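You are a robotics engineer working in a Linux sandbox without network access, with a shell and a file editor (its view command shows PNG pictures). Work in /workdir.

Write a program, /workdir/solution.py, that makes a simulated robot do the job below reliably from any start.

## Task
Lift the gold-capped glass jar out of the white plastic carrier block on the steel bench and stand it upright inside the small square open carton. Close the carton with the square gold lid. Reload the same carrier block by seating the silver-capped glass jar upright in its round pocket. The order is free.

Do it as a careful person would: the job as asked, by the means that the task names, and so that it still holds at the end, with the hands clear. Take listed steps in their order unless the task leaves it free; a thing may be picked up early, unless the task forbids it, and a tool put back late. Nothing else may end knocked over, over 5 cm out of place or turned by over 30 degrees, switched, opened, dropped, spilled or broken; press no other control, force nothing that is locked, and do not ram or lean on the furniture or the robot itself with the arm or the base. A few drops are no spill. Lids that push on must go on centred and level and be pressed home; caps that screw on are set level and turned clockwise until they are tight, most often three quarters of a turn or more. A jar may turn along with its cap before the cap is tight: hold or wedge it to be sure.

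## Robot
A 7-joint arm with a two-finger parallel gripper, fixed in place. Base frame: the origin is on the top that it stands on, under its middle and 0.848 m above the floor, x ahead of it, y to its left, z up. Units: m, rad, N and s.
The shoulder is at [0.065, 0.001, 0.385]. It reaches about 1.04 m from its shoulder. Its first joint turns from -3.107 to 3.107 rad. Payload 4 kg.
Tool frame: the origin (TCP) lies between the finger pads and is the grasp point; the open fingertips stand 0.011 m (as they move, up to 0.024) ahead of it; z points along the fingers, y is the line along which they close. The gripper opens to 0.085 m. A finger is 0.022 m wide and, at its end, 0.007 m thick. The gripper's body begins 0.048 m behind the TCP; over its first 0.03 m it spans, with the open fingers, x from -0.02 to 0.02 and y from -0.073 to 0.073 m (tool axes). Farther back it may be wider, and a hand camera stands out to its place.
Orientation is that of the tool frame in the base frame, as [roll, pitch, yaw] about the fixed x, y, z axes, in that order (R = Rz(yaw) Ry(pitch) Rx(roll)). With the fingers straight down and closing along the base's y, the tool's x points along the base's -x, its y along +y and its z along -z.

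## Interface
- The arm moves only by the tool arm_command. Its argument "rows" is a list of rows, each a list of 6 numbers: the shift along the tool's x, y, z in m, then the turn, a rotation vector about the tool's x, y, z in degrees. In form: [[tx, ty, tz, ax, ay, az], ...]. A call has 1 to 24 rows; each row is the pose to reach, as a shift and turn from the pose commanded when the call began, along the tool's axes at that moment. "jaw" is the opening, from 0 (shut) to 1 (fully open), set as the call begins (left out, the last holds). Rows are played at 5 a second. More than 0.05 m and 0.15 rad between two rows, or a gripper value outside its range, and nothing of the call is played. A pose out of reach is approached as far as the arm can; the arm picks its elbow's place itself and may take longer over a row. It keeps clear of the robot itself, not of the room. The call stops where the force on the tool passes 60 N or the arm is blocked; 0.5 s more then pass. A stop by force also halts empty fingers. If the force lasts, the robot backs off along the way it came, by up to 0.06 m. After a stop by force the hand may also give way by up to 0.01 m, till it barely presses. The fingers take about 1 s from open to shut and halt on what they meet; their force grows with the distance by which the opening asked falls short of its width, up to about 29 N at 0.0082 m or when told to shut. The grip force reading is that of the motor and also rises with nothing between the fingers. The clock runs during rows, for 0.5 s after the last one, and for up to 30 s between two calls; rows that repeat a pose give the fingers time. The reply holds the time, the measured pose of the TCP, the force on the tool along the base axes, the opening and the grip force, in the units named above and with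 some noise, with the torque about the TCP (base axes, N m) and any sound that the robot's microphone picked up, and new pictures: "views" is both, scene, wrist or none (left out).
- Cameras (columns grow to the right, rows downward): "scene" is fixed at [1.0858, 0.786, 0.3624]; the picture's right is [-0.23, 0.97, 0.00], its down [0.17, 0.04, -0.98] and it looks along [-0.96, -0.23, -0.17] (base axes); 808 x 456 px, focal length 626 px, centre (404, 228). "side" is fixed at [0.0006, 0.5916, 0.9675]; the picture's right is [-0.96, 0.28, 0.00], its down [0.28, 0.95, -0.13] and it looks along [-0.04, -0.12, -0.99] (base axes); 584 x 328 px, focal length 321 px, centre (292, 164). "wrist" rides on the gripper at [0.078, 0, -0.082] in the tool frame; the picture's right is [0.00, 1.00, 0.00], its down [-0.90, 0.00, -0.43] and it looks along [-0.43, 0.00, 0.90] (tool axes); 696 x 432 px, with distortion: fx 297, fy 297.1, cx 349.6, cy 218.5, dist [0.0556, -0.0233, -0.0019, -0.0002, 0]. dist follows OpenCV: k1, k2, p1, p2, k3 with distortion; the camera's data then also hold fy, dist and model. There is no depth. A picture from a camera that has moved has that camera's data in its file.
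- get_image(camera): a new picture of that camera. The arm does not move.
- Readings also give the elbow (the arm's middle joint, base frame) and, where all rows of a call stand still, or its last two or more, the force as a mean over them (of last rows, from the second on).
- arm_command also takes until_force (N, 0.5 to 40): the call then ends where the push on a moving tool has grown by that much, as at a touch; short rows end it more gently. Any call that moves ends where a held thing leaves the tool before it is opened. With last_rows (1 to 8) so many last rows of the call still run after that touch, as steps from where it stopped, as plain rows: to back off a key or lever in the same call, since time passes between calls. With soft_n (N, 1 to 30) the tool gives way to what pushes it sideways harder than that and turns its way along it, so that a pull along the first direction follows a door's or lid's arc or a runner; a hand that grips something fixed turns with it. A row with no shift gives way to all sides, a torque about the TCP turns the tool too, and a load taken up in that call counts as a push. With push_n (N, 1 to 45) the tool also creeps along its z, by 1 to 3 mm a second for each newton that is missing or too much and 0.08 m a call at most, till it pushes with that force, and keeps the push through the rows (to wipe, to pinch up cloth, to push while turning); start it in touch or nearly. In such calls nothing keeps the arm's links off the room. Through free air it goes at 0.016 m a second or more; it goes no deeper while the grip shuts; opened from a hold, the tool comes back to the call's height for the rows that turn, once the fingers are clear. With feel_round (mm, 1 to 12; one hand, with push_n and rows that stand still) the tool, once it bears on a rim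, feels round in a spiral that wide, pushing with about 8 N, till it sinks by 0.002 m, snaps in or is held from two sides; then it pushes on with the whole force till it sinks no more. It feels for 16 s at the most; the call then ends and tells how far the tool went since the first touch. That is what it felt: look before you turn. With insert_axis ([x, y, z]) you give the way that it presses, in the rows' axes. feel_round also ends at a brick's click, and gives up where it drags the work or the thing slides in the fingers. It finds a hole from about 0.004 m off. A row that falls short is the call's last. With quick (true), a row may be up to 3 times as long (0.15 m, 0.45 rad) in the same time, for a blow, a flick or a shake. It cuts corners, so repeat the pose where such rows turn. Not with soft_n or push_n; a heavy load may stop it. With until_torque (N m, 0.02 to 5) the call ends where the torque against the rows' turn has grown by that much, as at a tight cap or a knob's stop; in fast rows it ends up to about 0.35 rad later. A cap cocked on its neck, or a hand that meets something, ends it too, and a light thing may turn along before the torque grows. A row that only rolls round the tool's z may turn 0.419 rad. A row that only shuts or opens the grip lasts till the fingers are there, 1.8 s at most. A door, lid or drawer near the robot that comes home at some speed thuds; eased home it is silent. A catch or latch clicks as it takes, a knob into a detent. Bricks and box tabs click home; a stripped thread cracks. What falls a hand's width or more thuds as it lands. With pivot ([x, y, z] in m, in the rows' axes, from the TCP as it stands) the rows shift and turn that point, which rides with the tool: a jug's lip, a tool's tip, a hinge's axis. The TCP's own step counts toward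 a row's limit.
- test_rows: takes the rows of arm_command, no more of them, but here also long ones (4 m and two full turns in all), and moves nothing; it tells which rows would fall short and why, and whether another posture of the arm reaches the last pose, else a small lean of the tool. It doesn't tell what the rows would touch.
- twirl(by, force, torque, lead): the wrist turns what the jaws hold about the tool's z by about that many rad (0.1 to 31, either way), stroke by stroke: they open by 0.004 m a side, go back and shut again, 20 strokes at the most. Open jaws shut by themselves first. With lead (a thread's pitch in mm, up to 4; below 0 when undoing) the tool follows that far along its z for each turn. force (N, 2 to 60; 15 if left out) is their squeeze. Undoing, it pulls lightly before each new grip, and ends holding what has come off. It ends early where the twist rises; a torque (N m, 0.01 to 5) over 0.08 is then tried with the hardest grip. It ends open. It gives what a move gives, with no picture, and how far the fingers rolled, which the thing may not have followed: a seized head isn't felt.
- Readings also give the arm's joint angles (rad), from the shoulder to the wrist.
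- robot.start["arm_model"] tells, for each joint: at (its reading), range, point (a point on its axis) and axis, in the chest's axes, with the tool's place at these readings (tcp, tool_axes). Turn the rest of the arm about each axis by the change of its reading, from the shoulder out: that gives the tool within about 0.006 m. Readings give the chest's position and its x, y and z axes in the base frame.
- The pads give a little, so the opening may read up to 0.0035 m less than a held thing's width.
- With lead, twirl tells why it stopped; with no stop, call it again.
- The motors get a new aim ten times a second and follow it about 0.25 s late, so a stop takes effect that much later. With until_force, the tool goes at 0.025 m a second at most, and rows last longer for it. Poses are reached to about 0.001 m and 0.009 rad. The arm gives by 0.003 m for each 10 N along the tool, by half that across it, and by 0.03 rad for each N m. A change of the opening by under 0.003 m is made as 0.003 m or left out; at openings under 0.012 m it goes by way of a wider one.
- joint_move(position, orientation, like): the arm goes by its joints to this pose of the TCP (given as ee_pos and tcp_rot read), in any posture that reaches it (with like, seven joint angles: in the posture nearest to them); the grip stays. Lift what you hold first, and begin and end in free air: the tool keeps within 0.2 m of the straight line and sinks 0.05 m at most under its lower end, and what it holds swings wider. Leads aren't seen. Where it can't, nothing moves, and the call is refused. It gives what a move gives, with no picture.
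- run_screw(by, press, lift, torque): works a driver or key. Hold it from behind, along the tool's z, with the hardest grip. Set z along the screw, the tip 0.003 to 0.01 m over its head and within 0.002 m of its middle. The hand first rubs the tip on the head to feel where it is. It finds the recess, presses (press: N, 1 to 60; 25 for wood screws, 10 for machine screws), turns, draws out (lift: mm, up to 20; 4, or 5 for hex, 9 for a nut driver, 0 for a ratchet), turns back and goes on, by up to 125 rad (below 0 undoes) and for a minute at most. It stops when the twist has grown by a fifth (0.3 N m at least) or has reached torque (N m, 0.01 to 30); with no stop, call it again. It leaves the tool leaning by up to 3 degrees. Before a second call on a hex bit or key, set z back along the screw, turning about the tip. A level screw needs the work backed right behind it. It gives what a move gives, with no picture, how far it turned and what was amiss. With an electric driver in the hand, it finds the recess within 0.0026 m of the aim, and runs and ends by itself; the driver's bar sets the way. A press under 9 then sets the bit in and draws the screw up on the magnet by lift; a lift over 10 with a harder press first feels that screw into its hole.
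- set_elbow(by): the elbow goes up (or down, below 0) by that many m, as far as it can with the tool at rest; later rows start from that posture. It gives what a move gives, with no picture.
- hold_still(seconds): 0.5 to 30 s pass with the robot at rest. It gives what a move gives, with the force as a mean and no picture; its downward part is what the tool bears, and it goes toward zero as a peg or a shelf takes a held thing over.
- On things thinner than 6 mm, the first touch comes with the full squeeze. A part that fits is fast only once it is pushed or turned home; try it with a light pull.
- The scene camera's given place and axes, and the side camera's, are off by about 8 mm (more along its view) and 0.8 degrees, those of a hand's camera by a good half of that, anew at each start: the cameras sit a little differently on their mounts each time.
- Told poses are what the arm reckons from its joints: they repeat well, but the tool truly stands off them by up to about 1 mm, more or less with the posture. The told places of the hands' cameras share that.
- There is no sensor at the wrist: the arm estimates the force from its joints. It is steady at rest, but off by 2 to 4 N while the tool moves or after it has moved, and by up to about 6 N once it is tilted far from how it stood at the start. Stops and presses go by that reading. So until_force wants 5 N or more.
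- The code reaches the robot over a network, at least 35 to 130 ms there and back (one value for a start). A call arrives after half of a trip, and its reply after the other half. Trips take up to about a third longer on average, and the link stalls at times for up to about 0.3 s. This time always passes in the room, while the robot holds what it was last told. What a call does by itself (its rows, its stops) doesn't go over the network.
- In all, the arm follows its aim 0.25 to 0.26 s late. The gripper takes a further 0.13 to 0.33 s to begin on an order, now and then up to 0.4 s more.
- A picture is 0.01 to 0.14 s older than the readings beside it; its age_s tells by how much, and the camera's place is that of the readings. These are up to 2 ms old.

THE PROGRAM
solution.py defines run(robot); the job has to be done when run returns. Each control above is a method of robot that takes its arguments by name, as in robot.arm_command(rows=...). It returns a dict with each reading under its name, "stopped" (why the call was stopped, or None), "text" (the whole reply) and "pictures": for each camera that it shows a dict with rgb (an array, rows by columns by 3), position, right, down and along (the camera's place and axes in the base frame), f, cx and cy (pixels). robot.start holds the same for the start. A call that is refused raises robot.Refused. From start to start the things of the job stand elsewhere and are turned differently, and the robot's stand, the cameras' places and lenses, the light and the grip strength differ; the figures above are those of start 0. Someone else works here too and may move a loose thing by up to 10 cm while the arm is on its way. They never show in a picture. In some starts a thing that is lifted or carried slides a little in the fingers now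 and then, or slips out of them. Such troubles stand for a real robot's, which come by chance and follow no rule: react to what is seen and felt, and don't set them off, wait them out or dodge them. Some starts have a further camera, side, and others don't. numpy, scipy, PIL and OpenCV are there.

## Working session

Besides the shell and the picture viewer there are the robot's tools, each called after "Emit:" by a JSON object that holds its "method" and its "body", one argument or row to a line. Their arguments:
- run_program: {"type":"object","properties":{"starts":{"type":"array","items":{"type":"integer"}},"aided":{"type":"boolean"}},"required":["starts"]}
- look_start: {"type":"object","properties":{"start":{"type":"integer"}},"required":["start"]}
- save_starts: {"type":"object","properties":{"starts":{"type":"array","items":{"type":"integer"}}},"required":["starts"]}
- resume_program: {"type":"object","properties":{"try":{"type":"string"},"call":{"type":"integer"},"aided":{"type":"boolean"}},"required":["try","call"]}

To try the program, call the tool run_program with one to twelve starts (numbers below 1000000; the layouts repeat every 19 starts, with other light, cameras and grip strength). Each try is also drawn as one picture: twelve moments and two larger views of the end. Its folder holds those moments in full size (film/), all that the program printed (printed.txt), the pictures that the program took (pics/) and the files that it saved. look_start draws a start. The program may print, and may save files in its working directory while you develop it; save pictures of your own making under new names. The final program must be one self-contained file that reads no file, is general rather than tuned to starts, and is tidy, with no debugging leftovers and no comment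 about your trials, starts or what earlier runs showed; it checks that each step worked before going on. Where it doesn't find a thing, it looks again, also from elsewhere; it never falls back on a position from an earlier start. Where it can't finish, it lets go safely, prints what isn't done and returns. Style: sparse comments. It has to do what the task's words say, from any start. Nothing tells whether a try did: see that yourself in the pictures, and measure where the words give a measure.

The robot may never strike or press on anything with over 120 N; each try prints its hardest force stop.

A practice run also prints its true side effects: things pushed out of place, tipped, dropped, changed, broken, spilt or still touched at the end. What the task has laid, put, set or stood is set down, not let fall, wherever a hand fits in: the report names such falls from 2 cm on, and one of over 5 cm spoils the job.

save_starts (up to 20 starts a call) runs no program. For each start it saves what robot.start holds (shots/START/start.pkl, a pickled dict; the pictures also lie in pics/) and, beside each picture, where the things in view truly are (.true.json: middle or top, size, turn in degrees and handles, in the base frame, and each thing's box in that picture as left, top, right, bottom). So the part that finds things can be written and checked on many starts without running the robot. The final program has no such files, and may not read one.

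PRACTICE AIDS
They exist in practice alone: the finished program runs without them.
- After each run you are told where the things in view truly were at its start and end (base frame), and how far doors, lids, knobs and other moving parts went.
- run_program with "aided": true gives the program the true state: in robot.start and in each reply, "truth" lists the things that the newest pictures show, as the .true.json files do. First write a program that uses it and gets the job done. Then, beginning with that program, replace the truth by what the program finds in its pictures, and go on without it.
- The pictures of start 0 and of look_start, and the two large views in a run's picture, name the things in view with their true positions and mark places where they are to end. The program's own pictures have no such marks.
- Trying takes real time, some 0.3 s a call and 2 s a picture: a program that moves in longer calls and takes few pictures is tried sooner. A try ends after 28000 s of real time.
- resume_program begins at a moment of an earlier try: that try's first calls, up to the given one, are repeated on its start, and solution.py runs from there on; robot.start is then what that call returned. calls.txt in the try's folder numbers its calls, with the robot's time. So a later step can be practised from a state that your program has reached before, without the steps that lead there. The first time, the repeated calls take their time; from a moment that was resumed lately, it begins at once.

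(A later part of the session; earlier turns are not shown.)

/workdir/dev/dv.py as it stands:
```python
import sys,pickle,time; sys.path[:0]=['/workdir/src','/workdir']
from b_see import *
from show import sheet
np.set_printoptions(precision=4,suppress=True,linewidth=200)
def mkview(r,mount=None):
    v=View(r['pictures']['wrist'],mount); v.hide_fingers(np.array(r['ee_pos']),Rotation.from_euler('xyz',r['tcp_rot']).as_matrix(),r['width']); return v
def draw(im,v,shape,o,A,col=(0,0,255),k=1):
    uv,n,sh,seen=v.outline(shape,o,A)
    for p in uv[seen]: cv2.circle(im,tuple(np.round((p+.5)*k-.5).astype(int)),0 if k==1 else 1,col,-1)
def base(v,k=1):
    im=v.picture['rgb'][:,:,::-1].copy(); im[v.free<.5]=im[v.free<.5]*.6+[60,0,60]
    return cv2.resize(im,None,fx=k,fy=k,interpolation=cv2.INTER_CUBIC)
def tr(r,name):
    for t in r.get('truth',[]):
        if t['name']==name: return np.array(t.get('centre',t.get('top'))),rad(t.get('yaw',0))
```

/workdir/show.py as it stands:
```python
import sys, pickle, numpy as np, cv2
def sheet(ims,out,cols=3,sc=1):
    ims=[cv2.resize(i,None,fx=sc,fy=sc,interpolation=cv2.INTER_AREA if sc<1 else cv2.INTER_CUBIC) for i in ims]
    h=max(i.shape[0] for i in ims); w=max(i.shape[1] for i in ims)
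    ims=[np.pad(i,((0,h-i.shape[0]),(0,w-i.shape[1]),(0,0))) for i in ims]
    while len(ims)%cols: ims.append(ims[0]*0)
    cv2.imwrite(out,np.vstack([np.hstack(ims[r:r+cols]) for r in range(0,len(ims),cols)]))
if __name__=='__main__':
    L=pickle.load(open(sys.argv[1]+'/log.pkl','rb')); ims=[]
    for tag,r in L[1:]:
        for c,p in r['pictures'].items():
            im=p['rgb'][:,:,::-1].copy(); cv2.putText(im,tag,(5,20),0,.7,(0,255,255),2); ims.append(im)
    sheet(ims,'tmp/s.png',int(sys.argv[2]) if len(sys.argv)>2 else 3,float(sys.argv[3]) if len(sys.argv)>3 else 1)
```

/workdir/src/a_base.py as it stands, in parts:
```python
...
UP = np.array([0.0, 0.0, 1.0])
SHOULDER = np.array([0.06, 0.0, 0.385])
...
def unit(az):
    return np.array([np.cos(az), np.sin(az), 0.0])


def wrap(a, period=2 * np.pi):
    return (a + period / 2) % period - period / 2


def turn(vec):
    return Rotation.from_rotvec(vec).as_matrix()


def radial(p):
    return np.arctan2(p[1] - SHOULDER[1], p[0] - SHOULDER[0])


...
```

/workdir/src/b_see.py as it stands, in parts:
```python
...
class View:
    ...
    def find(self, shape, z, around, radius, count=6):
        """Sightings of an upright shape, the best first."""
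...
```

Emit:
{"method": "run_program", "body": {
  "starts": [114,116,117,118,119,121,123,124,125,129],
  "aided": true
}}

```text
start 114: the program ran to its end; ended at 205 s after 114 calls; force stops 0; side effects: gift lid was dropped, not set down; picture: runs/023_start114/film.png
truly, at the start (base frame, m): gold-capped cream jar middle [0.025, 0.5, 0.083], turned -90.0 degrees; gift box top [0.016, 0.744, 0.003], turned -5.0 degrees; carton lid middle [0.164, 0.729, 0.008], turned -97.0 degrees; jar carton middle [0.016, 0.744, 0.027], turned -5.0 degrees; silver-capped cream jar middle [0.21, 0.54, 0.021], turned -90.0 degrees; puck top [0.025, 0.5, 0.062], turned -90.0 degrees; press lever middle [0.455, 0.322, 0.302], turned to -0.0 degrees (shut 0.0, open 90.0); press ram middle [0.46, 0.36, 0.185], slid to -0.0 (shut 0.0, open 0.056); capper button middle [0.29, 0.185, 0.068], slid to -0.0 (shut 0.0, open 0.003); check scale middle [0.265, 0.345, 0.009], turned -90.0 degrees; counter reset button middle [0.29, 0.125, 0.068], slid to -0.0 (shut 0.0, open 0.003); outfeed start button middle [0.205, 0.18, 0.068], slid to -0.0 (shut 0.0, open 0.003); check scale tare button middle [0.179, 0.29, 0.019], slid to -0.0 (shut 0.0, open 0.002); jar cap middle [0.435, 0.543, 0.015], turned -90.0 degrees; inner plug middle [0.364, 0.543, 0.007], turned -90.0 degrees; outfeed stop button middle [0.205, 0.12, 0.068], slid to -0.0 (shut 0.0, open 0.003)
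truly, at the end (base frame, m): gold-capped cream jar middle [0.024, 0.502, 0.087], turned -101.0 degrees; gift box top [-0.076, 0.713, 0.003], turned -4.0 degrees; carton lid middle [0.038, 0.761, 0.008], turned -97.0 degrees; jar carton middle [-0.076, 0.713, 0.027], turned -4.0 degrees; silver-capped cream jar middle [0.227, 0.54, 0.021], turned -88.0 degrees; puck top [0.025, 0.5, 0.062], turned -90.0 degrees; jar cap middle [0.023, 0.505, 0.104], turned -101.0 degrees; jar puck middle [0.025, 0.5, 0.044], turned -90.0 degrees; jar cap middle [0.227, 0.54, 0.038], turned -88.0 degrees; inner plug middle [0.364, 0.672, 0.007], turned -90.0 degrees; inner plug middle [0.364, 0.607, 0.007], turned -90.0 degrees; inner plug middle [0.364, 0.736, 0.007], turned -90.0 degrees
truly, parts that move: press lever turns from 0 (shut) to 90 (open) degrees: -0 at the start, -0 to -0 on the way, -0 at the end; press ram slides from 0 (shut) to 56 (open) mm: -0 at the start, -0 to -0 on the way, -0 at the end; capper button slides from 0 (shut) to 3 (open) mm: -0 at the start, -0 to -0 on the way, -0 at the end; counter reset button slides from 0 (shut) to 3 (open) mm: -0 at the start, -0 to -0 on the way, -0 at the end; outfeed start button slides from 0 (shut) to 3 (open) mm: -0 at the start, -0 to -0 on the way, -0 at the end; check scale tare button slides from 0 (shut) to 2 (open) mm: -0 at the start, -0 to -0 on the way, -0 at the end; outfeed stop button slides from 0 (shut) to 3 (open) mm: -0 at the start, -0 to -0 on the way, -0 at the end; seals drawer slides from 0 (shut) to 340 (open) mm: 0 at the start, 0 to 0 on the way, 0 at the end

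start 116: the program ran to its end; ended at 213 s after 112 calls; force stops 0; side effects: none; picture: runs/023_start116/film.png
truly, at the start (base frame, m): gift box top [0.044, 0.722, 0.003], turned -170.0 degrees; carton lid middle [0.185, 0.755, 0.008], turned 39.0 degrees; jar carton middle [0.044, 0.722, 0.027], turned -170.0 degrees; silver-capped cream jar middle [0.21, 0.54, 0.021], turned -90.0 degrees; puck top [0.025, 0.5, 0.062], turned -90.0 degrees; press lever middle [0.455, 0.322, 0.302], turned to -0.0 degrees (shut 0.0, open 90.0); press ram middle [0.46, 0.36, 0.185], slid to -0.0 (shut 0.0, open 0.056); check scale middle [0.265, 0.345, 0.009], turned -90.0 degrees; capper button middle [0.29, 0.185, 0.068], slid to -0.0 (shut 0.0, open 0.003); outfeed start button middle [0.205, 0.18, 0.068], slid to -0.0 (shut 0.0, open 0.003); check scale tare button middle [0.179, 0.29, 0.019], slid to -0.0 (shut 0.0, open 0.002); jar cap middle [0.21, 0.54, 0.038], turned -90.0 degrees; counter reset button middle [0.29, 0.125, 0.068], slid to -0.0 (shut 0.0, open 0.003); inner plug middle [0.364, 0.543, 0.007], turned -90.0 degrees; jar cap middle [0.435, 0.543, 0.015], turned -90.0 degrees; outfeed stop button middle [0.205, 0.12, 0.068], slid to -0.0 (shut 0.0, open 0.003)
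truly, at the end (base frame, m): gold-capped cream jar middle [0.026, 0.5, 0.094], turned -83.0 degrees; gift box top [0.044, 0.722, 0.003], turned -170.0 degrees; carton lid middle [0.185, 0.756, 0.008], turned 39.0 degrees; jar carton middle [0.044, 0.722, 0.027], turned -170.0 degrees; puck top [0.025, 0.5, 0.062], turned -90.0 degrees; jar cap middle [0.199, 0.526, 0.038], turned -95.0 degrees; inner plug middle [0.364, 0.672, 0.007], turned -90.0 degrees; inner plug middle [0.364, 0.736, 0.007], turned -90.0 degrees; inner plug middle [0.364, 0.607, 0.007], turned -90.0 degrees; jar cap middle [0.034, 0.505, 0.108], turned -83.0 degrees; closure tray middle [0.4, 0.64, 0.006], turned -90.0 degrees; inner plug middle [0.364, 0.543, 0.007], turned -90.0 degrees; jar cap middle [0.435, 0.672, 0.015], turned -90.0 degrees; jar cap middle [0.435, 0.736, 0.015], turned -90.0 degrees; jar puck middle [0.025, 0.5, 0.044], turned -90.0 degrees; jar cap middle [0.435, 0.607, 0.015], turned -90.0 degrees
truly, parts that move: press lever turns from 0 (shut) to 90 (open) degrees: -0 at the start, -0 to -0 on the way, -0 at the end; press ram slides from 0 (shut) to 56 (open) mm: -0 at the start, -0 to -0 on the way, -0 at the end; capper button slides from 0 (shut) to 3 (open) mm: -0 at the start, -0 to -0 on the way, -0 at the end; outfeed start button slides from 0 (shut) to 3 (open) mm: -0 at the start, -0 to -0 on the way, -0 at the end; check scale tare button slides from 0 (shut) to 2 (open) mm: -0 at the start, -0 to -0 on the way, -0 at the end; counter reset button slides from 0 (shut) to 3 (open) mm: -0 at the start, -0 to -0 on the way, -0 at the end; outfeed stop button slides from 0 (shut) to 3 (open) mm: -0 at the start, -0 to -0 on the way, -0 at the end; packing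 drawer slides from 0 (shut) to 340 (open) mm: 0 at the start, 0 to 0 on the way, 0 at the end

start 117: the program ran to its end; ended at 243 s after 142 calls; force stops 0; side effects: none; picture: runs/023_start117/film.png
truly, at the start (base frame, m): gift box top [-0.016, 0.704, 0.003], turned -127.0 degrees; carton lid middle [0.152, 0.848, 0.008], turned 9.0 degrees; jar carton middle [-0.016, 0.704, 0.027], turned -127.0 degrees; silver-capped cream jar middle [0.21, 0.54, 0.021], turned -90.0 degrees; puck top [0.025, 0.5, 0.062], turned -90.0 degrees; press lever middle [0.455, 0.322, 0.302], turned to -0.0 degrees (shut 0.0, open 90.0); press ram middle [0.46, 0.36, 0.185], slid to -0.0 (shut 0.0, open 0.056); capper button middle [0.29, 0.185, 0.068], slid to -0.0 (shut 0.0, open 0.003); counter reset button middle [0.29, 0.125, 0.068], slid to -0.0 (shut 0.0, open 0.003); outfeed start button middle [0.205, 0.18, 0.068], slid to -0.0 (shut 0.0, open 0.003); check scale middle [0.265, 0.345, 0.009], turned -90.0 degrees; outfeed stop button middle [0.205, 0.12, 0.068], slid to -0.0 (shut 0.0, open 0.003); outfeed speed dial middle [0.315, 0.055, 0.072], turned to 60.0 degrees (shut 0.0, open 120.0); gripper lift switch middle [0.205, 0.045, 0.072], turned to 0.0 degrees (shut 0.0, open 90.0); emergency stop button middle [0.315, -0.025, 0.088], slid to 0.0 (shut 0.0, open 0.008); jar cap middle [0.435, 0.543, 0.015], turned -90.0 degrees
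truly, at the end (base frame, m): gold-capped cream jar middle [0.027, 0.5, 0.092], turned -90.0 degrees; gift box top [-0.016, 0.704, 0.003], turned -127.0 degrees; carton lid middle [0.206, 0.778, 0.008], turned 6.0 degrees; jar carton middle [-0.016, 0.704, 0.027], turned -127.0 degrees; silver-capped cream jar middle [0.244, 0.52, 0.021], turned -91.0 degrees; puck top [0.025, 0.5, 0.062], turned -90.0 degrees; inner plug middle [0.364, 0.736, 0.007], turned -90.0 degrees; inner plug middle [0.364, 0.672, 0.007], turned -90.0 degrees; packing tray middle [0.4, 0.885, 0.015], turned 0.0 degrees; jar cap middle [0.435, 0.736, 0.015], turned -90.0 degrees; inner plug middle [0.364, 0.607, 0.007], turned -90.0 degrees; jar cap middle [0.244, 0.52, 0.038], turned -91.0 degrees; closure tray middle [0.4, 0.64, 0.006], turned -90.0 degrees; jar cap middle [0.435, 0.672, 0.015], turned -90.0 degrees; jar cap middle [0.435, 0.607, 0.015], turned -90.0 degrees; inner plug middle [0.364, 0.543, 0.007], turned -90.0 degrees
truly, parts that move: press lever turns from 0 (shut) to 90 (open) degrees: -0 at the start, -0 to -0 on the way, -0 at the end; press ram slides from 0 (shut) to 56 (open) mm: -0 at the start, -0 to -0 on the way, -0 at the end; capper button slides from 0 (shut) to 3 (open) mm: -0 at the start, -0 to -0 on the way, -0 at the end; counter reset button slides from 0 (shut) to 3 (open) mm: -0 at the start, -0 to -0 on the way, -0 at the end; outfeed start button slides from 0 (shut) to 3 (open) mm: -0 at the start, -0 to -0 on the way, -0 at the end; outfeed stop button slides from 0 (shut) to 3 (open) mm: -0 at the start, -0 to -0 on the way, -0 at the end; outfeed speed dial turns from 0 (shut) to 120 (open) degrees: 60 at the start, 60 to 60 on the way,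 60 at the end; gripper lift switch turns from 0 (shut) to 90 (open) degrees: 0 at the start, 0 to 0 on the way, 0 at the end
Not done: the arm did not get there

start 118: the program ran to its end; ended at 195 s after 107 calls; force stops 0; side effects: none; picture: runs/023_start118/film.png
truly, at the start (base frame, m): gold-capped cream jar middle [0.55, -0.025, 0.083], turned 180.0 degrees; gift box top [0.833, 0.026, 0.003], turned 46.0 degrees; carton lid middle [0.969, -0.142, 0.008], turned 80.0 degrees; jar carton middle [0.833, 0.026, 0.027], turned 46.0 degrees; silver-capped cream jar middle [0.59, -0.21, 0.021], turned 180.0 degrees; puck top [0.55, -0.025, 0.062], turned 180.0 degrees; press lever middle [0.372, -0.455, 0.302], turned to -0.0 degrees (shut 0.0, open 90.0); press ram middle [0.41, -0.46, 0.185], slid to -0.0 (shut 0.0, open 0.056); jar cap middle [0.55, -0.025, 0.1], turned 180.0 degrees; jar cap middle [0.59, -0.21, 0.038], turned 180.0 degrees; check scale middle [0.395, -0.265, 0.009], turned 180.0 degrees; check scale tare button middle [0.34, -0.179, 0.019], slid to -0.0 (shut 0.0, open 0.002); outfeed start button middle [0.23, -0.205, 0.068], slid to -0.0 (shut 0.0, open 0.003); capper button middle [0.235, -0.29, 0.068], slid to -0.0 (shut 0.0, open 0.003); jar puck middle [0.55, -0.025, 0.044], turned 180.0 degrees; inner plug middle [0.593, -0.364, 0.007], turned 180.0 degrees
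truly, at the end (base frame, m): gold-capped cream jar middle [0.55, -0.026, 0.093], turned 173.0 degrees; gift box top [0.833, 0.026, 0.003], turned 46.0 degrees; carton lid middle [0.825, 0.032, 0.062], turned 80.0 degrees; jar carton middle [0.833, 0.026, 0.027], turned 46.0 degrees; silver-capped cream jar middle [0.548, -0.207, 0.027], turned -134.0 degrees; puck top [0.55, -0.025, 0.062], turned 180.0 degrees; jar cap middle [0.544, -0.033, 0.108], turned 173.0 degrees; jar puck middle [0.55, -0.025, 0.044], turned 180.0 degrees; packing drawer middle [0.57, -0.053, -0.11], slid to 0.0 (shut 0.0, open 0.34); jar cap middle [0.534, -0.195, 0.028], turned -134.0 degrees
truly, parts that move: press lever turns from 0 (shut) to 90 (open) degrees: -0 at the start, -0 to -0 on the way, -0 at the end; press ram slides from 0 (shut) to 56 (open) mm: -0 at the start, -0 to -0 on the way, -0 at the end; check scale tare button slides from 0 (shut) to 2 (open) mm: -0 at the start, -0 to -0 on the way, -0 at the end; outfeed start button slides from 0 (shut) to 3 (open) mm: -0 at the start, -0 to -0 on the way, -0 at the end; capper button slides from 0 (shut) to 3 (open) mm: -0 at the start, -0 to -0 on the way, -0 at the end; packing drawer slides from 0 (shut) to 340 (open) mm: 0 at the start, 0 to 0 on the way, 0 at the end; outfeed stop button slides from 0 (shut) to 3 (open) mm: -0 at the start, -0 to -0 on the way, -0 at the end; counter reset button slides from 0 (shut) to 3 (open) mm: -0 at the start, -0 to -0 on the way, -0 at the end

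start 119: the program ran to its end; ended at 201 s after 104 calls; force stops 0; side effects: lane jar a1 was dropped, not set down; picture: runs/023_start119/film.png
truly, at the start (base frame, m): gold-capped cream jar middle [0.025, 0.5, 0.083], turned -90.0 degrees; gift box top [-0.018, 0.762, 0.003], turned 155.0 degrees; carton lid middle [0.209, 0.721, 0.008], turned -112.0 degrees; jar carton middle [-0.018, 0.762, 0.027], turned 155.0 degrees; silver-capped cream jar middle [0.21, 0.54, 0.021], turned -90.0 degrees; puck top [0.025, 0.5, 0.062], turned -90.0 degrees; jar cap middle [0.025, 0.5, 0.1], turned -90.0 degrees; press lever middle [0.455, 0.322, 0.302], turned to -0.0 degrees (shut 0.0, open 90.0); jar cap middle [0.21, 0.54, 0.038], turned -90.0 degrees; press ram middle [0.46, 0.36, 0.185], slid to -0.0 (shut 0.0, open 0.056); jar puck middle [0.025, 0.5, 0.044], turned -90.0 degrees; check scale tare button middle [0.179, 0.29, 0.019], slid to -0.0 (shut 0.0, open 0.002); check scale middle [0.265, 0.345, 0.009], turned -90.0 degrees; outfeed start button middle [0.205, 0.18, 0.068], slid to -0.0 (shut 0.0, open 0.003); capper button middle [0.29, 0.185, 0.068], slid to -0.0 (shut 0.0, open 0.003); inner plug middle [0.364, 0.543, 0.007], turned -90.0 degrees
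truly, at the end (base frame, m): gold-capped cream jar middle [-0.023, 0.758, 0.024], turned -92.0 degrees; gift box top [-0.02, 0.76, 0.003], turned 159.0 degrees; carton lid middle [0.036, 0.787, 0.04], turned -104.0 degrees; jar carton middle [-0.02, 0.76, 0.027], turned 159.0 degrees; silver-capped cream jar middle [0.187, 0.642, 0.027], turned -171.0 degrees; puck top [0.025, 0.5, 0.062], turned -90.0 degrees; jar cap middle [-0.023, 0.758, 0.042], turned -92.0 degrees; jar puck middle [0.025, 0.5, 0.044], turned -90.0 degrees; jar cap middle [0.187, 0.66, 0.028], turned -171.0 degrees; packing drawer middle [0.052, 0.52, -0.11], slid to 0.0 (shut 0.0, open 0.34); inner plug middle [0.364, 0.672, 0.007], turned -90.0 degrees; inner plug middle [0.364, 0.736, 0.007], turned -90.0 degrees
truly, parts that move: press lever turns from 0 (shut) to 90 (open) degrees: -0 at the start, -0 to -0 on the way, -0 at the end; press ram slides from 0 (shut) to 56 (open) mm: -0 at the start, -0 to -0 on the way, -0 at the end; check scale tare button slides from 0 (shut) to 2 (open) mm: -0 at the start, -0 to -0 on the way, -0 at the end; outfeed start button slides from 0 (shut) to 3 (open) mm: -0 at the start, -0 to -0 on the way, -0 at the end; capper button slides from 0 (shut) to 3 (open) mm: -0 at the start, -0 to -0 on the way, -0 at the end; packing drawer slides from 0 (shut) to 340 (open) mm: 0 at the start, 0 to 0 on the way, 0 at the end; outfeed stop button slides from 0 (shut) to 3 (open) mm: -0 at the start, -0 to -0 on the way, -0 at the end; seals drawer slides from 0 (shut) to 340 (open) mm: 0 at the start, 0 to 0 on the way, 0 at the end

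start 121: the program ran to its end; ended at 198 s after 103 calls; force stops 0; side effects: press lever is still touched; picture: runs/023_start121/film.png
truly, at the start (base frame, m): gold-capped cream jar middle [0.025, 0.45, 0.083], turned -90.0 degrees; gift box top [0.041, 0.582, 0.003], turned -74.0 degrees; carton lid middle [0.147, 0.715, 0.008], turned 57.0 degrees; jar carton middle [0.041, 0.582, 0.027], turned -74.0 degrees; silver-capped cream jar middle [0.21, 0.49, 0.021], turned -90.0 degrees; puck top [0.025, 0.45, 0.062], turned -90.0 degrees; jar cap middle [0.025, 0.45, 0.1], turned -90.0 degrees; jar puck middle [0.025, 0.45, 0.044], turned -90.0 degrees
truly, at the end (base frame, m): gift box top [0.044, 0.573, 0.003], turned -74.0 degrees; carton lid middle [0.027, 0.568, 0.062], turned 57.0 degrees; jar carton middle [0.044, 0.573, 0.027], turned -74.0 degrees; silver-capped cream jar middle [0.211, 0.599, 0.027], turned 155.0 degrees; puck top [0.027, 0.45, 0.062], turned -90.0 degrees; jar puck middle [0.027, 0.45, 0.044], turned -90.0 degrees; jar cap middle [0.044, 0.572, 0.042], turned -91.0 degrees; jar cap middle [0.219, 0.615, 0.028], turned 155.0 degrees; packing drawer middle [0.052, 0.47, -0.11], slid to 0.0 (shut 0.0, open 0.34); check scale tare button middle [0.179, 0.24, 0.019], slid to -0.0 (shut 0.0, open 0.002); check scale middle [0.265, 0.295, 0.009], turned -90.0 degrees; inner plug middle [0.364, 0.493, 0.007], turned -90.0 degrees; inner plug middle [0.364, 0.557, 0.007], turned -90.0 degrees; inner plug middle [0.364, 0.622, 0.007], turned -90.0 degrees; outfeed start button middle [0.205, 0.13, 0.068], slid to -0.0 (shut 0.0, open 0.003); closure tray middle [0.4, 0.59, 0.006], turned -90.0 degrees
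truly, parts that move: press lever turns from 0 (shut) to 90 (open) degrees: -0 at the start, -0 to -0 on the way, -0 at the end; packing drawer slides from 0 (shut) to 340 (open) mm: 0 at the start, 0 to 0 on the way, 0 at the end; check scale tare button slides from 0 (shut) to 2 (open) mm: -0 at the start, -0 to -0 on the way, -0 at the end; outfeed start button slides from 0 (shut) to 3 (open) mm: -0 at the start, -0 to -0 on the way, -0 at the end; capper button slides from 0 (shut) to 3 (open) mm: -0 at the start, -0 to -0 on the way, -0 at the end; outfeed stop button slides from 0 (shut) to 3 (open) mm: -0 at the start, -0 to -0 on the way, -0 at the end; press ram slides from 0 (shut) to 56 (open) mm: -0 at the start, -0 to -0 on the way, 0 at the end

start 123: the program ran to its end; ended at 160 s after 80 calls; force stops 0; side effects: none; picture: runs/023_start123/film.png
truly, at the start (base frame, m): gold-capped cream jar middle [0.025, 0.5, 0.083], turned -90.0 degrees; gift box top [0.059, 0.755, 0.003], turned -139.0 degrees; carton lid middle [0.198, 0.747, 0.008], turned 145.0 degrees; jar carton middle [0.059, 0.755, 0.027], turned -139.0 degrees; silver-capped cream jar middle [0.21, 0.54, 0.021], turned -90.0 degrees; puck top [0.025, 0.5, 0.062], turned -90.0 degrees; press lever middle [0.455, 0.322, 0.302], turned to -0.0 degrees (shut 0.0, open 90.0); press ram middle [0.46, 0.36, 0.185], slid to -0.0 (shut 0.0, open 0.056); jar cap middle [0.21, 0.54, 0.038], turned -90.0 degrees; inner plug middle [0.364, 0.543, 0.007], turned -90.0 degrees; check scale middle [0.265, 0.345, 0.009], turned -90.0 degrees; jar cap middle [0.025, 0.5, 0.1], turned -90.0 degrees; jar cap middle [0.435, 0.543, 0.015], turned -90.0 degrees; inner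 plug middle [0.364, 0.607, 0.007], turned -90.0 degrees; check scale tare button middle [0.179, 0.29, 0.019], slid to -0.0 (shut 0.0, open 0.002); jar cap middle [0.435, 0.607, 0.015], turned -90.0 degrees
truly, at the end (base frame, m): gold-capped cream jar middle [0.028, 0.499, 0.083], turned -97.0 degrees; gift box top [0.059, 0.755, 0.003], turned -139.0 degrees; carton lid middle [0.198, 0.747, 0.008], turned 145.0 degrees; jar carton middle [0.059, 0.755, 0.027], turned -139.0 degrees; silver-capped cream jar middle [0.187, 0.474, 0.028], turned 70.0 degrees; puck top [0.028, 0.499, 0.062], turned -90.0 degrees; jar cap middle [0.028, 0.499, 0.1], turned -97.0 degrees; jar puck middle [0.028, 0.499, 0.044], turned -90.0 degrees; jar cap middle [0.187, 0.474, 0.011], turned 70.0 degrees; check scale tare button middle [0.179, 0.29, 0.019], slid to -0.0 (shut 0.0, open 0.002); press lever middle [0.455, 0.322, 0.302], turned to -0.0 degrees (shut 0.0, open 90.0); check scale middle [0.265, 0.345, 0.009], turned -90.0 degrees; outfeed start button middle [0.205, 0.18, 0.068], slid to -0.0 (shut 0.0, open 0.003); press ram middle [0.46, 0.36, 0.185], slid to -0.0 (shut 0.0, open 0.056); capper button middle [0.29, 0.185, 0.068], slid to -0.0 (shut 0.0, open 0.003); outfeed stop button middle [0.205, 0.12, 0.068], slid to -0.0 (shut 0.0, open 0.003)
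truly, parts that move: press lever turns from 0 (shut) to 90 (open) degrees: -0 at the start, -0 to -0 on the way, -0 at the end; press ram slides from 0 (shut) to 56 (open) mm: -0 at the start, -0 to -0 on the way, -0 at the end; check scale tare button slides from 0 (shut) to 2 (open) mm: -0 at the start, -0 to -0 on the way, -0 at the end; outfeed start button slides from 0 (shut) to 3 (open) mm: -0 at the start, -0 to -0 on the way, -0 at the end; capper button slides from 0 (shut) to 3 (open) mm: -0 at the start, -0 to -0 on the way, -0 at the end; outfeed stop button slides from 0 (shut) to 3 (open) mm: -0 at the start, -0 to -0 on the way, -0 at the end; counter reset button slides from 0 (shut) to 3 (open) mm: -0 at the start, -0 to -0 on the way, -0 at the end
n)(**k); _CALLS.append((n, k, out)); return out
           ~~~~~~~~~~~~^^
Refused: row 1 steps farther than a row can; nothing moved

start 124: the program ran to its end; ended at 219 s after 113 calls; force stops 0; side effects: lane jar a1 tipped; gift box was pushed out of place; picture: runs/023_start124/film.png
truly, at the start (base frame, m): gift box top [-0.008, 0.623, 0.003], turned -79.0 degrees; carton lid middle [0.21, 0.643, 0.008], turned -173.0 degrees; jar carton middle [-0.008, 0.623, 0.027], turned -79.0 degrees; silver-capped cream jar middle [0.21, 0.54, 0.021], turned -90.0 degrees; puck top [0.025, 0.5, 0.062], turned -90.0 degrees; jar cap middle [0.025, 0.5, 0.1], turned -90.0 degrees; jar puck middle [0.025, 0.5, 0.044], turned -90.0 degrees; jar cap middle [0.21, 0.54, 0.038], turned -90.0 degrees; check scale tare button middle [0.179, 0.29, 0.019], slid to -0.0 (shut 0.0, open 0.002); check scale middle [0.265, 0.345, 0.009], turned -90.0 degrees; outfeed start button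 middle [0.205, 0.18, 0.068], slid to -0.0 (shut 0.0, open 0.003); press lever middle [0.455, 0.322, 0.302], turned to -0.0 degrees (shut 0.0, open 90.0); press ram middle [0.46, 0.36, 0.185], slid to -0.0 (shut 0.0, open 0.056); capper button middle [0.29, 0.185, 0.068], slid to -0.0 (shut 0.0, open 0.003); inner plug middle [0.364, 0.543, 0.007], turned -90.0 degrees; outfeed stop button middle [0.205, 0.12, 0.068], slid to -0.0 (shut 0.0, open 0.003)
truly, at the end (base frame, m): gold-capped cream jar middle [-0.051, 0.604, 0.059], turned -54.0 degrees; gift box top [-0.051, 0.606, 0.003], turned -38.0 degrees; carton lid middle [0.211, 0.643, 0.008], turned -173.0 degrees; jar carton middle [-0.051, 0.606, 0.027], turned -38.0 degrees; silver-capped cream jar middle [0.172, 0.512, 0.021], turned -103.0 degrees; puck top [0.026, 0.5, 0.062], turned -90.0 degrees; jar cap middle [0.172, 0.512, 0.038], turned -103.0 degrees; jar puck middle [0.026, 0.5, 0.044], turned -90.0 degrees; jar cap middle [-0.048, 0.616, 0.071], turned -54.0 degrees; inner plug middle [0.364, 0.543, 0.007], turned -90.0 degrees; inner plug middle [0.364, 0.607, 0.007], turned -90.0 degrees; check scale middle [0.265, 0.345, 0.009], turned -90.0 degrees; inner plug middle [0.364, 0.672, 0.007], turned -90.0 degrees; check scale tare button middle [0.179, 0.29, 0.019], slid to -0.0 (shut 0.0, open 0.002); closure tray middle [0.4, 0.64, 0.006], turned -90.0 degrees; inner plug middle [0.364, 0.736, 0.007], turned -90.0 degrees
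truly, parts that move: check scale tare button slides from 0 (shut) to 2 (open) mm: -0 at the start, -0 to -0 on the way, -0 at the end; outfeed start button slides from 0 (shut) to 3 (open) mm: -0 at the start, -0 to -0 on the way, -0 at the end; press lever turns from 0 (shut) to 90 (open) degrees: -0 at the start, -0 to -0 on the way, -0 at the end; press ram slides from 0 (shut) to 56 (open) mm: -0 at the start, -0 to -0 on the way, -0 at the end; capper button slides from 0 (shut) to 3 (open) mm: -0 at the start, -0 to -0 on the way, -0 at the end; outfeed stop button slides from 0 (shut) to 3 (open) mm: -0 at the start, -0 to -0 on the way, -0 at the end; packing drawer slides from 0 (shut) to 340 (open) mm: 0 at the start, 0 to 0 on the way, 0 at the end

start 125: the program ran to its end; ended at 221 s after 113 calls; force stops 0; side effects: none; picture: runs/023_start125/film.png
truly, at the start (base frame, m): gold-capped cream jar middle [0.025, 0.5, 0.083], turned -90.0 degrees; gift box top [0.09, 0.765, 0.003], turned 16.0 degrees; carton lid middle [0.249, 0.698, 0.008], turned 18.0 degrees; jar carton middle [0.09, 0.765, 0.027], turned 16.0 degrees; silver-capped cream jar middle [0.21, 0.54, 0.021], turned -90.0 degrees; puck top [0.025, 0.5, 0.062], turned -90.0 degrees; jar cap middle [0.025, 0.5, 0.1], turned -90.0 degrees; jar puck middle [0.025, 0.5, 0.044], turned -90.0 degrees
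truly, at the end (base frame, m): gift box top [0.09, 0.765, 0.003], turned 16.0 degrees; carton lid middle [0.119, 0.82, 0.04], turned 15.0 degrees; jar carton middle [0.09, 0.765, 0.027], turned 16.0 degrees; silver-capped cream jar middle [0.206, 0.492, 0.027], turned -26.0 degrees; puck top [0.024, 0.5, 0.062], turned -90.0 degrees; jar cap middle [0.014, 0.504, 0.109], turned -95.0 degrees; jar puck middle [0.024, 0.5, 0.044], turned -90.0 degrees; packing drawer middle [0.052, 0.52, -0.11], slid to 0.0 (shut 0.0, open 0.34); jar cap middle [0.201, 0.475, 0.028], turned -26.0 degrees; inner plug middle [0.364, 0.736, 0.007], turned -90.0 degrees; inner plug middle [0.364, 0.672, 0.007], turned -90.0 degrees; inner plug middle [0.364, 0.607, 0.007], turned -90.0 degrees; closure tray middle [0.4, 0.64, 0.006], turned -90.0 degrees; inner plug middle [0.364, 0.543, 0.007], turned -90.0 degrees; packing tray middle [0.4, 0.885, 0.015], turned 0.0 degrees; jar cap middle [0.435, 0.736, 0.015], turned -90.0 degrees
truly, parts that move: press lever turns from 0 (shut) to 90 (open) degrees: -0 at the start, -0 to -0 on the way, -0 at the end; press ram slides from 0 (shut) to 56 (open) mm: -0 at the start, -0 to -0 on the way, -0 at the end; packing drawer slides from 0 (shut) to 340 (open) mm: 0 at the start, 0 to 0 on the way, 0 at the end; check scale tare button slides from 0 (shut) to 2 (open) mm: -0 at the start, -0 to -0 on the way, -0 at the end; outfeed start button slides from 0 (shut) to 3 (open) mm: -0 at the start, -0 to -0 on the way, -0 at the end; capper button slides from 0 (shut) to 3 (open) mm: -0 at the start, -0 to -0 on the way, -0 at the end; outfeed stop button slides from 0 (shut) to 3 (open) mm: -0 at the start, -0 to -0 on the way, -0 at the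 end; counter reset button slides from 0 (shut) to 3 (open) mm: -0 at the start, -0 to -0 on the way, -0 at the end

start 129: the program ran to its end; ended at 139 s after 65 calls; force stops 0; side effects: lane jar a1 tipped; picture: runs/023_start129/film.png
truly, at the start (base frame, m): gift box top [0.012, 0.788, 0.003], turned 77.0 degrees; carton lid middle [0.197, 0.865, 0.008], turned 152.0 degrees; jar carton middle [0.012, 0.788, 0.027], turned 77.0 degrees; silver-capped cream jar middle [0.21, 0.49, 0.021], turned -90.0 degrees; puck top [0.025, 0.45, 0.062], turned -90.0 degrees; press lever middle [0.455, 0.272, 0.302], turned to -0.0 degrees (shut 0.0, open 90.0); press ram middle [0.46, 0.31, 0.185], slid to -0.0 (shut 0.0, open 0.056); jar cap middle [0.21, 0.49, 0.038], turned -90.0 degrees; inner plug middle [0.364, 0.493, 0.007], turned -90.0 degrees; jar cap middle [0.435, 0.493, 0.015], turned -90.0 degrees; inner plug middle [0.364, 0.557, 0.007], turned -90.0 degrees; check scale middle [0.265, 0.295, 0.009], turned -90.0 degrees; jar cap middle [0.435, 0.557, 0.015], turned -90.0 degrees; closure tray middle [0.4, 0.59, 0.006], turned -90.0 degrees; sponge middle [0.55, 0.45, 0.016]; inner plug middle [0.364, 0.622, 0.007], turned -90.0 degrees
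truly, at the end (base frame, m): gold-capped cream jar middle [0.013, 0.797, 0.056], turned -84.0 degrees; gift box top [0.013, 0.795, 0.003], turned 73.0 degrees; carton lid middle [0.197, 0.865, 0.008], turned 152.0 degrees; jar carton middle [0.013, 0.795, 0.027], turned 73.0 degrees; silver-capped cream jar middle [0.223, 0.552, 0.027], turned -11.0 degrees; puck top [0.024, 0.45, 0.062], turned -90.0 degrees; jar cap middle [0.224, 0.569, 0.028], turned -11.0 degrees; check scale middle [0.265, 0.295, 0.009], turned -90.0 degrees; inner plug middle [0.364, 0.493, 0.007], turned -90.0 degrees; jar puck middle [0.024, 0.45, 0.044], turned -90.0 degrees; inner plug middle [0.364, 0.557, 0.007], turned -90.0 degrees; check scale tare button middle [0.179, 0.24, 0.019], slid to -0.0 (shut 0.0, open 0.002); jar cap middle [0.435, 0.493, 0.015], turned -90.0 degrees; inner plug middle [0.364, 0.622, 0.007], turned -90.0 degrees; closure tray middle [0.4, 0.59, 0.006], turned -90.0 degrees; jar cap middle [0.435, 0.557, 0.015], turned -90.0 degrees
truly, parts that move: press lever turns from 0 (shut) to 90 (open) degrees: -0 at the start, -0 to -0 on the way, -0 at the end; press ram slides from 0 (shut) to 56 (open) mm: -0 at the start, -0 to -0 on the way, -0 at the end; packing drawer slides from 0 (shut) to 340 (open) mm: 0 at the start, 0 to 0 on the way, 0 at the end; seals drawer slides from 0 (shut) to 340 (open) mm: 0 at the start, 0 to 0 on the way, 0 at the end; check scale tare button slides from 0 (shut) to 2 (open) mm: -0 at the start, -0 to -0 on the way, -0 at the end; outfeed start button slides from 0 (shut) to 3 (open) mm: -0 at the start, -0 to -0 on the way, -0 at the end; capper button slides from 0 (shut) to 3 (open) mm: -0 at the start, -0 to -0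 on the way, -0 at the end; outfeed stop button slides from 0 (shut) to 3 (open) mm: -0 at the start, -0 to -0 on the way, -0 at the end
Not done: the arm did not get there
```

```bash
cd /workdir; tail -22 runs/023_start123/log.txt | grep -v '^ *\(\^\|~\|File\|return\|out\)' | cut -c1-190 | head -12; echo; for s in 117 129; do tail -5 runs/023_start$s/log.txt | cut -c1-150; python3 -c "
import pickle;st,C=pickle.load(open('runs/023_start$s/calls.pkl','rb'));t=C[-1][2]['text'];print(t[t.find('joint angles'):t.find('chest')])"; done; cat > dev/t9.py <<'EOF'
import sys,glob,pickle; sys.path.insert(0,'/workdir/dev')
from dv import *
L=pickle.load(open('/workdir/tmp/lay.pkl','rb'))
for d in sorted(glob.glob('/workdir/runs/'+sys.argv[1]+'*')):
    st,C=pickle.load(open(d+'/calls.pkl','rb')); k=int(d.split('start')[1])%19; pk=L[k][4]
    dy=(pk[0] if k in (4,18) else pk[1])-.5
    lev=np.array([[.455-.025*t,.322+dy,.25+.17*t] for t in np.linspace(0,1,8)])
    if k in (4,18): lev=lev@turn(-np.pi/2*UP).T
    best=(9,)
    for i,c in enumerate(C):
        r=c[2]
        if 'elbow' not in r: continue
        A=Rotation.from_euler('xyz',r['tcp_rot']).as_matrix(); p=np.array(r['ee_pos']); ch=[SHOULDER,np.array(r['elbow']),p-.3095*A[:,2],p]
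        for j in range(3):
            P=np.linspace(ch[j],ch[j+1],20); dd=np.linalg.norm(P[:,None]-lev,axis=2).min()
            if dd<best[0]: best=(round(dd,3),i+1,j,r['elbow'],ch[2].round(2).tolist(),np.round(r['joint angles'],1).tolist())
    print(d[-12:],best)
EOF
python3 dev/t9.py 015; python3 dev/t9.py 023
```

```text
    try: self.travel(Pose(p, radial(aim) + rad(swing), t).raised_to(.15)); self.look()
    self.arm.move(*route, step=0.02 if self.held else 0.04, rest=rest)
    if self.play(poses[k:k + 24]):
    self.reply = self.robot.arm_command(rows=rows, **options)
Refused: row 1 steps farther than a row can; nothing moved


138   stay {} [-0.3, 1.0, 2.9] 0.0851 0.1  
139   play [0.2061 0.7766 0.25  ] [96. 20.] [   0.9318   -0.7924 -100.2   ] [-0.7, 0.7, 1.9] 0.0851 0.1  
140   play [0.2061 0.7766 0.25  ] [96. 20.] [  2.2318  -1.1924 -78.4   ] [-1.8, 1.3, 1.9] 0.0851 0.0  
141   play [0.2061 0.7766 0.25  ] [96. 20.] [  2.4318  -1.6924 -67.2   ] [-1.8, -0.2, 1.1] 0.0851 0.0  
142   play [0.2061 0.7766 0.25  ] [96. 20.] [  3.6318  -2.7924 -56.5   ] [-1.9, 0.0, 2.1] 0.0851 0.0  
joint angles: [1.077, 1.489, -1.737, 0.665, -1.456, -1.386, 3.06]
elbow: [0.2701, 0.3631, 0.4251]
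out of reach, approached as far as the arm can: row 1 (row 1: joint 7 at its end (1 is at the shoulder); short by 0.023 m and 0.017 rad)
joints allow a turn about the tool's z of: [6.109, 0.0]

 61   stay {} [3.0, 1.3, -0.4] 0.0853 0.0  
 62   play [0.2025 0.4479 0.25  ] [75. 57.] [   0.8    2.1 -136.6] [3.0, 0.1, -0.9] 0.0853 0.1  
 63   play [0.2025 0.4479 0.25  ] [75. 57.] [   0.7    2.2 -134.8] [2.9, 1.3, -1.3] 0.0853 0.0  
 64   play [0.2025 0.4479 0.25  ] [75. 57.] [   1.9    2.7 -133.6] [2.8, 1.4, 0.1] 0.0853 0.1  
 65   play [0.2025 0.4479 0.25  ] [75. 57.] [   1.7    2.6 -132.7] [2.4, 1.6, -0.5] 0.0853 0.1  
joint angles: [0.396, 1.761, -1.121, 2.529, -0.115, -1.618, 1.442]
elbow: [0.4461, 0.152, 0.3111]
out of reach, approached as far as the arm can: row 1 (row 1: joint 4 at its end (1 is at the shoulder); short by 0.032 m and 0.017 rad)
joints allow a turn about the tool's z of: [5.061, -2.094]

015_start100 (np.float64(0.173), 8, 1, [0.3131, 0.2919, 0.5509], [0.27, 0.59, 0.47], [0.9, 1.2, -1.0, 1.1, 0.8, 1.1, 0.3])
015_start101 (np.float64(0.078), 54, 0, [0.358, 0.296, 0.4039], [0.1, 0.41, 0.27], [0.8, 1.5, -1.1, 1.9, 2.8, 0.9, -1.7])
015_start102 (np.float64(0.179), 8, 0, [0.3049, 0.3018, 0.5448], [0.21, 0.59, 0.47], [0.9, 1.2, -1.1, 1.1, 0.9, 1.1, 0.2])
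015_start103 (np.float64(0.123), 42, 1, [0.3319, 0.308, 0.2939], [0.3, 0.62, 0.23], [0.9, 1.8, -1.5, 0.8, 1.1, 0.4, 0.7])
015_start104 (np.float64(0.145), 1, 2, [0.1411, 0.092, 0.787], [0.29, 0.33, 0.64], [0.9, 0.3, -0.1, 1.7, 0.0, 1.1, 2.1])
015_start105 (np.float64(0.183), 8, 1, [0.334, 0.233, 0.6031], [0.26, 0.51, 0.47], [0.7, 1.0, -0.9, 1.4, 0.8, 0.9, 0.2])
015_start106 (np.float64(0.135), 52, 1, [0.3, 0.339, 0.4521], [0.27, 0.62, 0.32], [1.0, 1.4, -0.8, 0.9, 0.8, 0.9, 0.3])
015_start107 (np.float64(0.167), 8, 1, [0.2939, 0.3211, 0.524], [0.28, 0.63, 0.47], [1.0, 1.2, -0.9, 0.8, 0.8, 1.2, 0.4])
015_start108 (np.float64(0.171), 9, 1, [0.3278, 0.2608, 0.577], [0.29, 0.56, 0.47], [0.8, 1.1, -0.9, 1.2, 0.8, 1.0, 0.3])
015_start109 (np.float64(0.117), 52, 1, [0.3178, 0.3261, 0.4519], [0.2, 0.58, 0.3], [0.9, 1.4, -0.9, 1.2, 1.1, 0.6, 0.2])
015_start110 (np.float64(0.399), 7, 2, [-0.141, 0.1619, 0.717], [0.1, 0.37, 0.74], [2.5, 0.6, 1.8, 1.6, -1.0, 1.3, 0.8])
015_start111 (np.float64(0.206), 80, 1, [0.29, 0.288, 0.588], [0.21, 0.49, 0.36], [0.9, 1.1, -0.6, 1.6, 0.8, 0.7, -0.6])
023_start114 (np.float64(0.059), 1, 2, [0.196, 0.114, 0.7661], [0.37, 0.34, 0.64], [0.7, 0.4, -0.1, 1.5, 0.1, 1.2, 2.3])
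023_start116 (np.float64(0.055), 108, 1, [0.4129, 0.2291, 0.399], [0.29, 0.52, 0.41], [0.6, 1.6, -1.6, 1.4, -1.5, -1.0, 3.1])
023_start117 (np.float64(0.08), 1, 2, [0.1821, 0.0879, 0.7779], [0.36, 0.29, 0.61], [0.7, 0.4, -0.1, 1.8, 0.1, 1.0, 2.3])
023_start118 (np.float64(0.118), 104, 1, [0.3331, -0.319, 0.4152], [0.59, -0.13, 0.43], [-0.8, 1.5, -1.6, 1.5, -1.6, -1.0, 3.1])
023_start119 (np.float64(0.06), 66, 1, [0.4652, 0.074, 0.472], [0.35, 0.36, 0.39], [0.2, 1.4, -1.3, 1.8, 1.2, 0.5, 0.3])
023_start121 (np.float64(0.048), 60, 0, [0.408, 0.231, 0.4331], [0.14, 0.29, 0.28], [0.6, 1.5, -1.0, 2.3, 2.8, 1.3, -2.0])
023_start123 (np.float64(0.141), 77, 2, [0.4069, 0.0, 0.6239], [0.37, 0.18, 0.37], [0.0, 1.0, -0.7, 2.2, -0.9, 0.3, 2.4])
023_start124 (np.float64(0.07), 107, 1, [0.4729, 0.079, 0.394], [0.34, 0.36, 0.4], [0.2, 1.6, -1.6, 1.8, -1.5, -0.9, 3.1])
023_start125 (np.float64(0.06), 110, 1, [0.383, 0.257, 0.4651], [0.35, 0.56, 0.37], [0.7, 1.4, -1.1, 1.1, 0.5, 0.7, 1.0])
023_start129 (np.float64(0.055), 61, 1, [0.4181, 0.2191, 0.4129], [0.13, 0.2, 0.28], [0.6, 1.5, -0.8, 2.5, -0.0, -1.6, 1.0])
```

```bash
cd /workdir && cat > dev/post.py <<'EOF'
import sys,glob,pickle; sys.path.insert(0,'/workdir/dev')
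from dv import *
def swivel(r):
    A=Rotation.from_euler('xyz',r['tcp_rot']).as_matrix(); p=np.array(r['ee_pos']); w=p-.3095*A[:,2]-SHOULDER; n=w/np.linalg.norm(w)
    up=UP-n*n[2]; up/=np.linalg.norm(up); e=np.array(r['elbow'])-SHOULDER
    az=np.arctan2(-A[0,1],A[1,1])+np.pi
    return np.degrees([np.arctan2(e@np.cross(up,n),e@up),np.arctan2(w[1],w[0]),wrap(az-radial(p)),np.arctan2(A[:,2]@unit(az),-A[2,2])]),np.linalg.norm(w),p[2]
if __name__=='__main__':
    st,C=pickle.load(open(f'/workdir/runs/{sys.argv[1]}/calls.pkl','rb')); last=np.zeros(7)
    for i,c in enumerate(C):
        r=c[2]; j=np.array(r['joint angles'])
        if int(sys.argv[2])<=i+1<=int(sys.argv[3]) and np.abs(j-last).max()>.15:
            a,d,z=swivel(r); print('%3d psi %4d waz %3d sw %3d tilt %2d d %.2f z %.2f'%(i+1,*a,d,z),' '.join('%5.2f'%x for x in j),'ez %.2f'%r['elbow'][2],c[0] if c[0]!='arm_command' else ''); last=j
EOF
python3 dev/post.py 015_start101 0 200; python3 dev/post.py 023_start117 80 140
```

```text
  1 psi   -2 waz  84 sw  95 tilt  0 d 0.50 z 0.36  1.42  0.29 -0.06  1.67  0.02  1.18  1.65 ez 0.79 
  2 psi  -19 waz 102 sw -24 tilt 28 d 0.51 z 0.47  0.96  0.28 -1.07  1.59  0.65  1.10 -0.97 ez 0.79 
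  4 psi  -47 waz  63 sw  27 tilt 27 d 0.56 z 0.47  0.35  0.62 -1.39  1.40  0.58  1.11  0.07 ez 0.73 
  6 psi  -37 waz  90 sw -12 tilt 28 d 0.63 z 0.47  1.13  0.65 -0.94  1.09  0.80  1.23 -0.67 ez 0.72 
  8 psi  -69 waz  66 sw  39 tilt 30 d 0.71 z 0.15  0.96  1.45 -1.20  0.55  0.89  1.04  0.61 ez 0.44 
 10 psi  -20 waz  95 sw -37 tilt 14 d 0.69 z 0.21  1.57  1.11 -0.34  0.70  0.52  1.20 -0.91 ez 0.57 
 12 psi  -33 waz  81 sw  39 tilt 15 d 0.43 z 0.25  0.76  0.64 -1.00  1.91  0.59  0.70  0.22 ez 0.72 
 14 psi   -7 waz  84 sw -38 tilt 15 d 0.47 z 0.21  1.35  0.60 -0.19  1.78  0.51  0.64 -1.20 ez 0.73 
 17 psi  -13 waz  93 sw   0 tilt 20 d 0.40 z 0.18  1.37  0.61 -0.37  2.01  0.82  0.29 -0.77 ez 0.73 
 21 psi   -8 waz  93 sw   0 tilt 19 d 0.40 z 0.14  1.50  0.69 -0.19  2.03  0.90  0.14 -0.85 ez 0.71 
 28 psi  -27 waz  89 sw   0 tilt 20 d 0.60 z 0.13  1.31  1.07 -0.52  1.24  0.75  0.65 -0.49 ez 0.59 
 30 psi  -33 waz  89 sw   0 tilt 20 d 0.68 z 0.12  1.38  1.26 -0.57  0.77  0.69  0.89 -0.29 ez 0.52 
 39 psi  -26 waz  89 sw   0 tilt 19 d 0.60 z 0.11  1.32  1.10 -0.50  1.23  0.76  0.63 -0.51 ez 0.58 
 42 psi   23 waz  91 sw -31 tilt 54 d 0.69 z 0.08  1.73  1.46  0.44  0.74  0.77  0.46 -1.60 ez 0.43 
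 44 psi   20 waz  90 sw -32 tilt 55 d 0.71 z 0.05  1.67  1.59  0.41  0.54  0.74  0.53 -1.54 ez 0.38 
 54 psi  -68 waz  84 sw   6 tilt 55 d 0.43 z 0.09  0.80  1.54 -1.09  1.89  2.84  0.90 -1.72 ez 0.40 
 58 psi  -64 waz  86 sw   5 tilt 54 d 0.55 z 0.08  0.99  1.53 -1.06  1.45  2.65  0.64 -1.62 ez 0.41 
 68 psi  -68 waz  84 sw   6 tilt 54 d 0.43 z 0.09  0.81  1.53 -1.09  1.89  2.82  0.91 -1.72 ez 0.41 
 72 psi  -64 waz  86 sw   5 tilt 54 d 0.54 z 0.09  0.97  1.51 -1.06  1.49  2.64  0.66 -1.61 ez 0.42 
 79 psi  -58 waz  74 sw   0 tilt  0 d 0.56 z 0.11  0.80  1.23 -1.10  1.40  1.12  1.20 -0.73 ez 0.53 
 90 psi  -57 waz  93 sw   0 tilt  0 d 0.47 z 0.18  0.96  1.05 -1.23  1.75  1.08  1.19 -0.89 ez 0.60 
 80 psi  -34 waz 108 sw -56 tilt 44 d 0.39 z 0.15  1.41  0.99 -0.71  2.03 -1.52 -1.34  0.35 ez 0.62 
 81 psi  -68 waz  80 sw  14 tilt 34 d 0.68 z 0.08  1.12  1.54 -1.17  0.74 -1.82 -0.72  3.01 ez 0.41 
 87 psi  -67 waz  78 sw  15 tilt 35 d 0.65 z 0.22  1.00  1.30 -1.23  0.96 -1.87 -0.86  2.92 ez 0.50 
 89 psi  -89 waz  76 sw  16 tilt 20 d 0.69 z 0.08  1.06  1.60 -1.54  0.69 -1.55 -1.18  3.06 ez 0.38 
139 psi  -96 waz  76 sw  16 tilt 20 d 0.69 z 0.15  1.07  1.54 -1.69  0.69 -1.47 -1.32  3.07 ez 0.40 
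```

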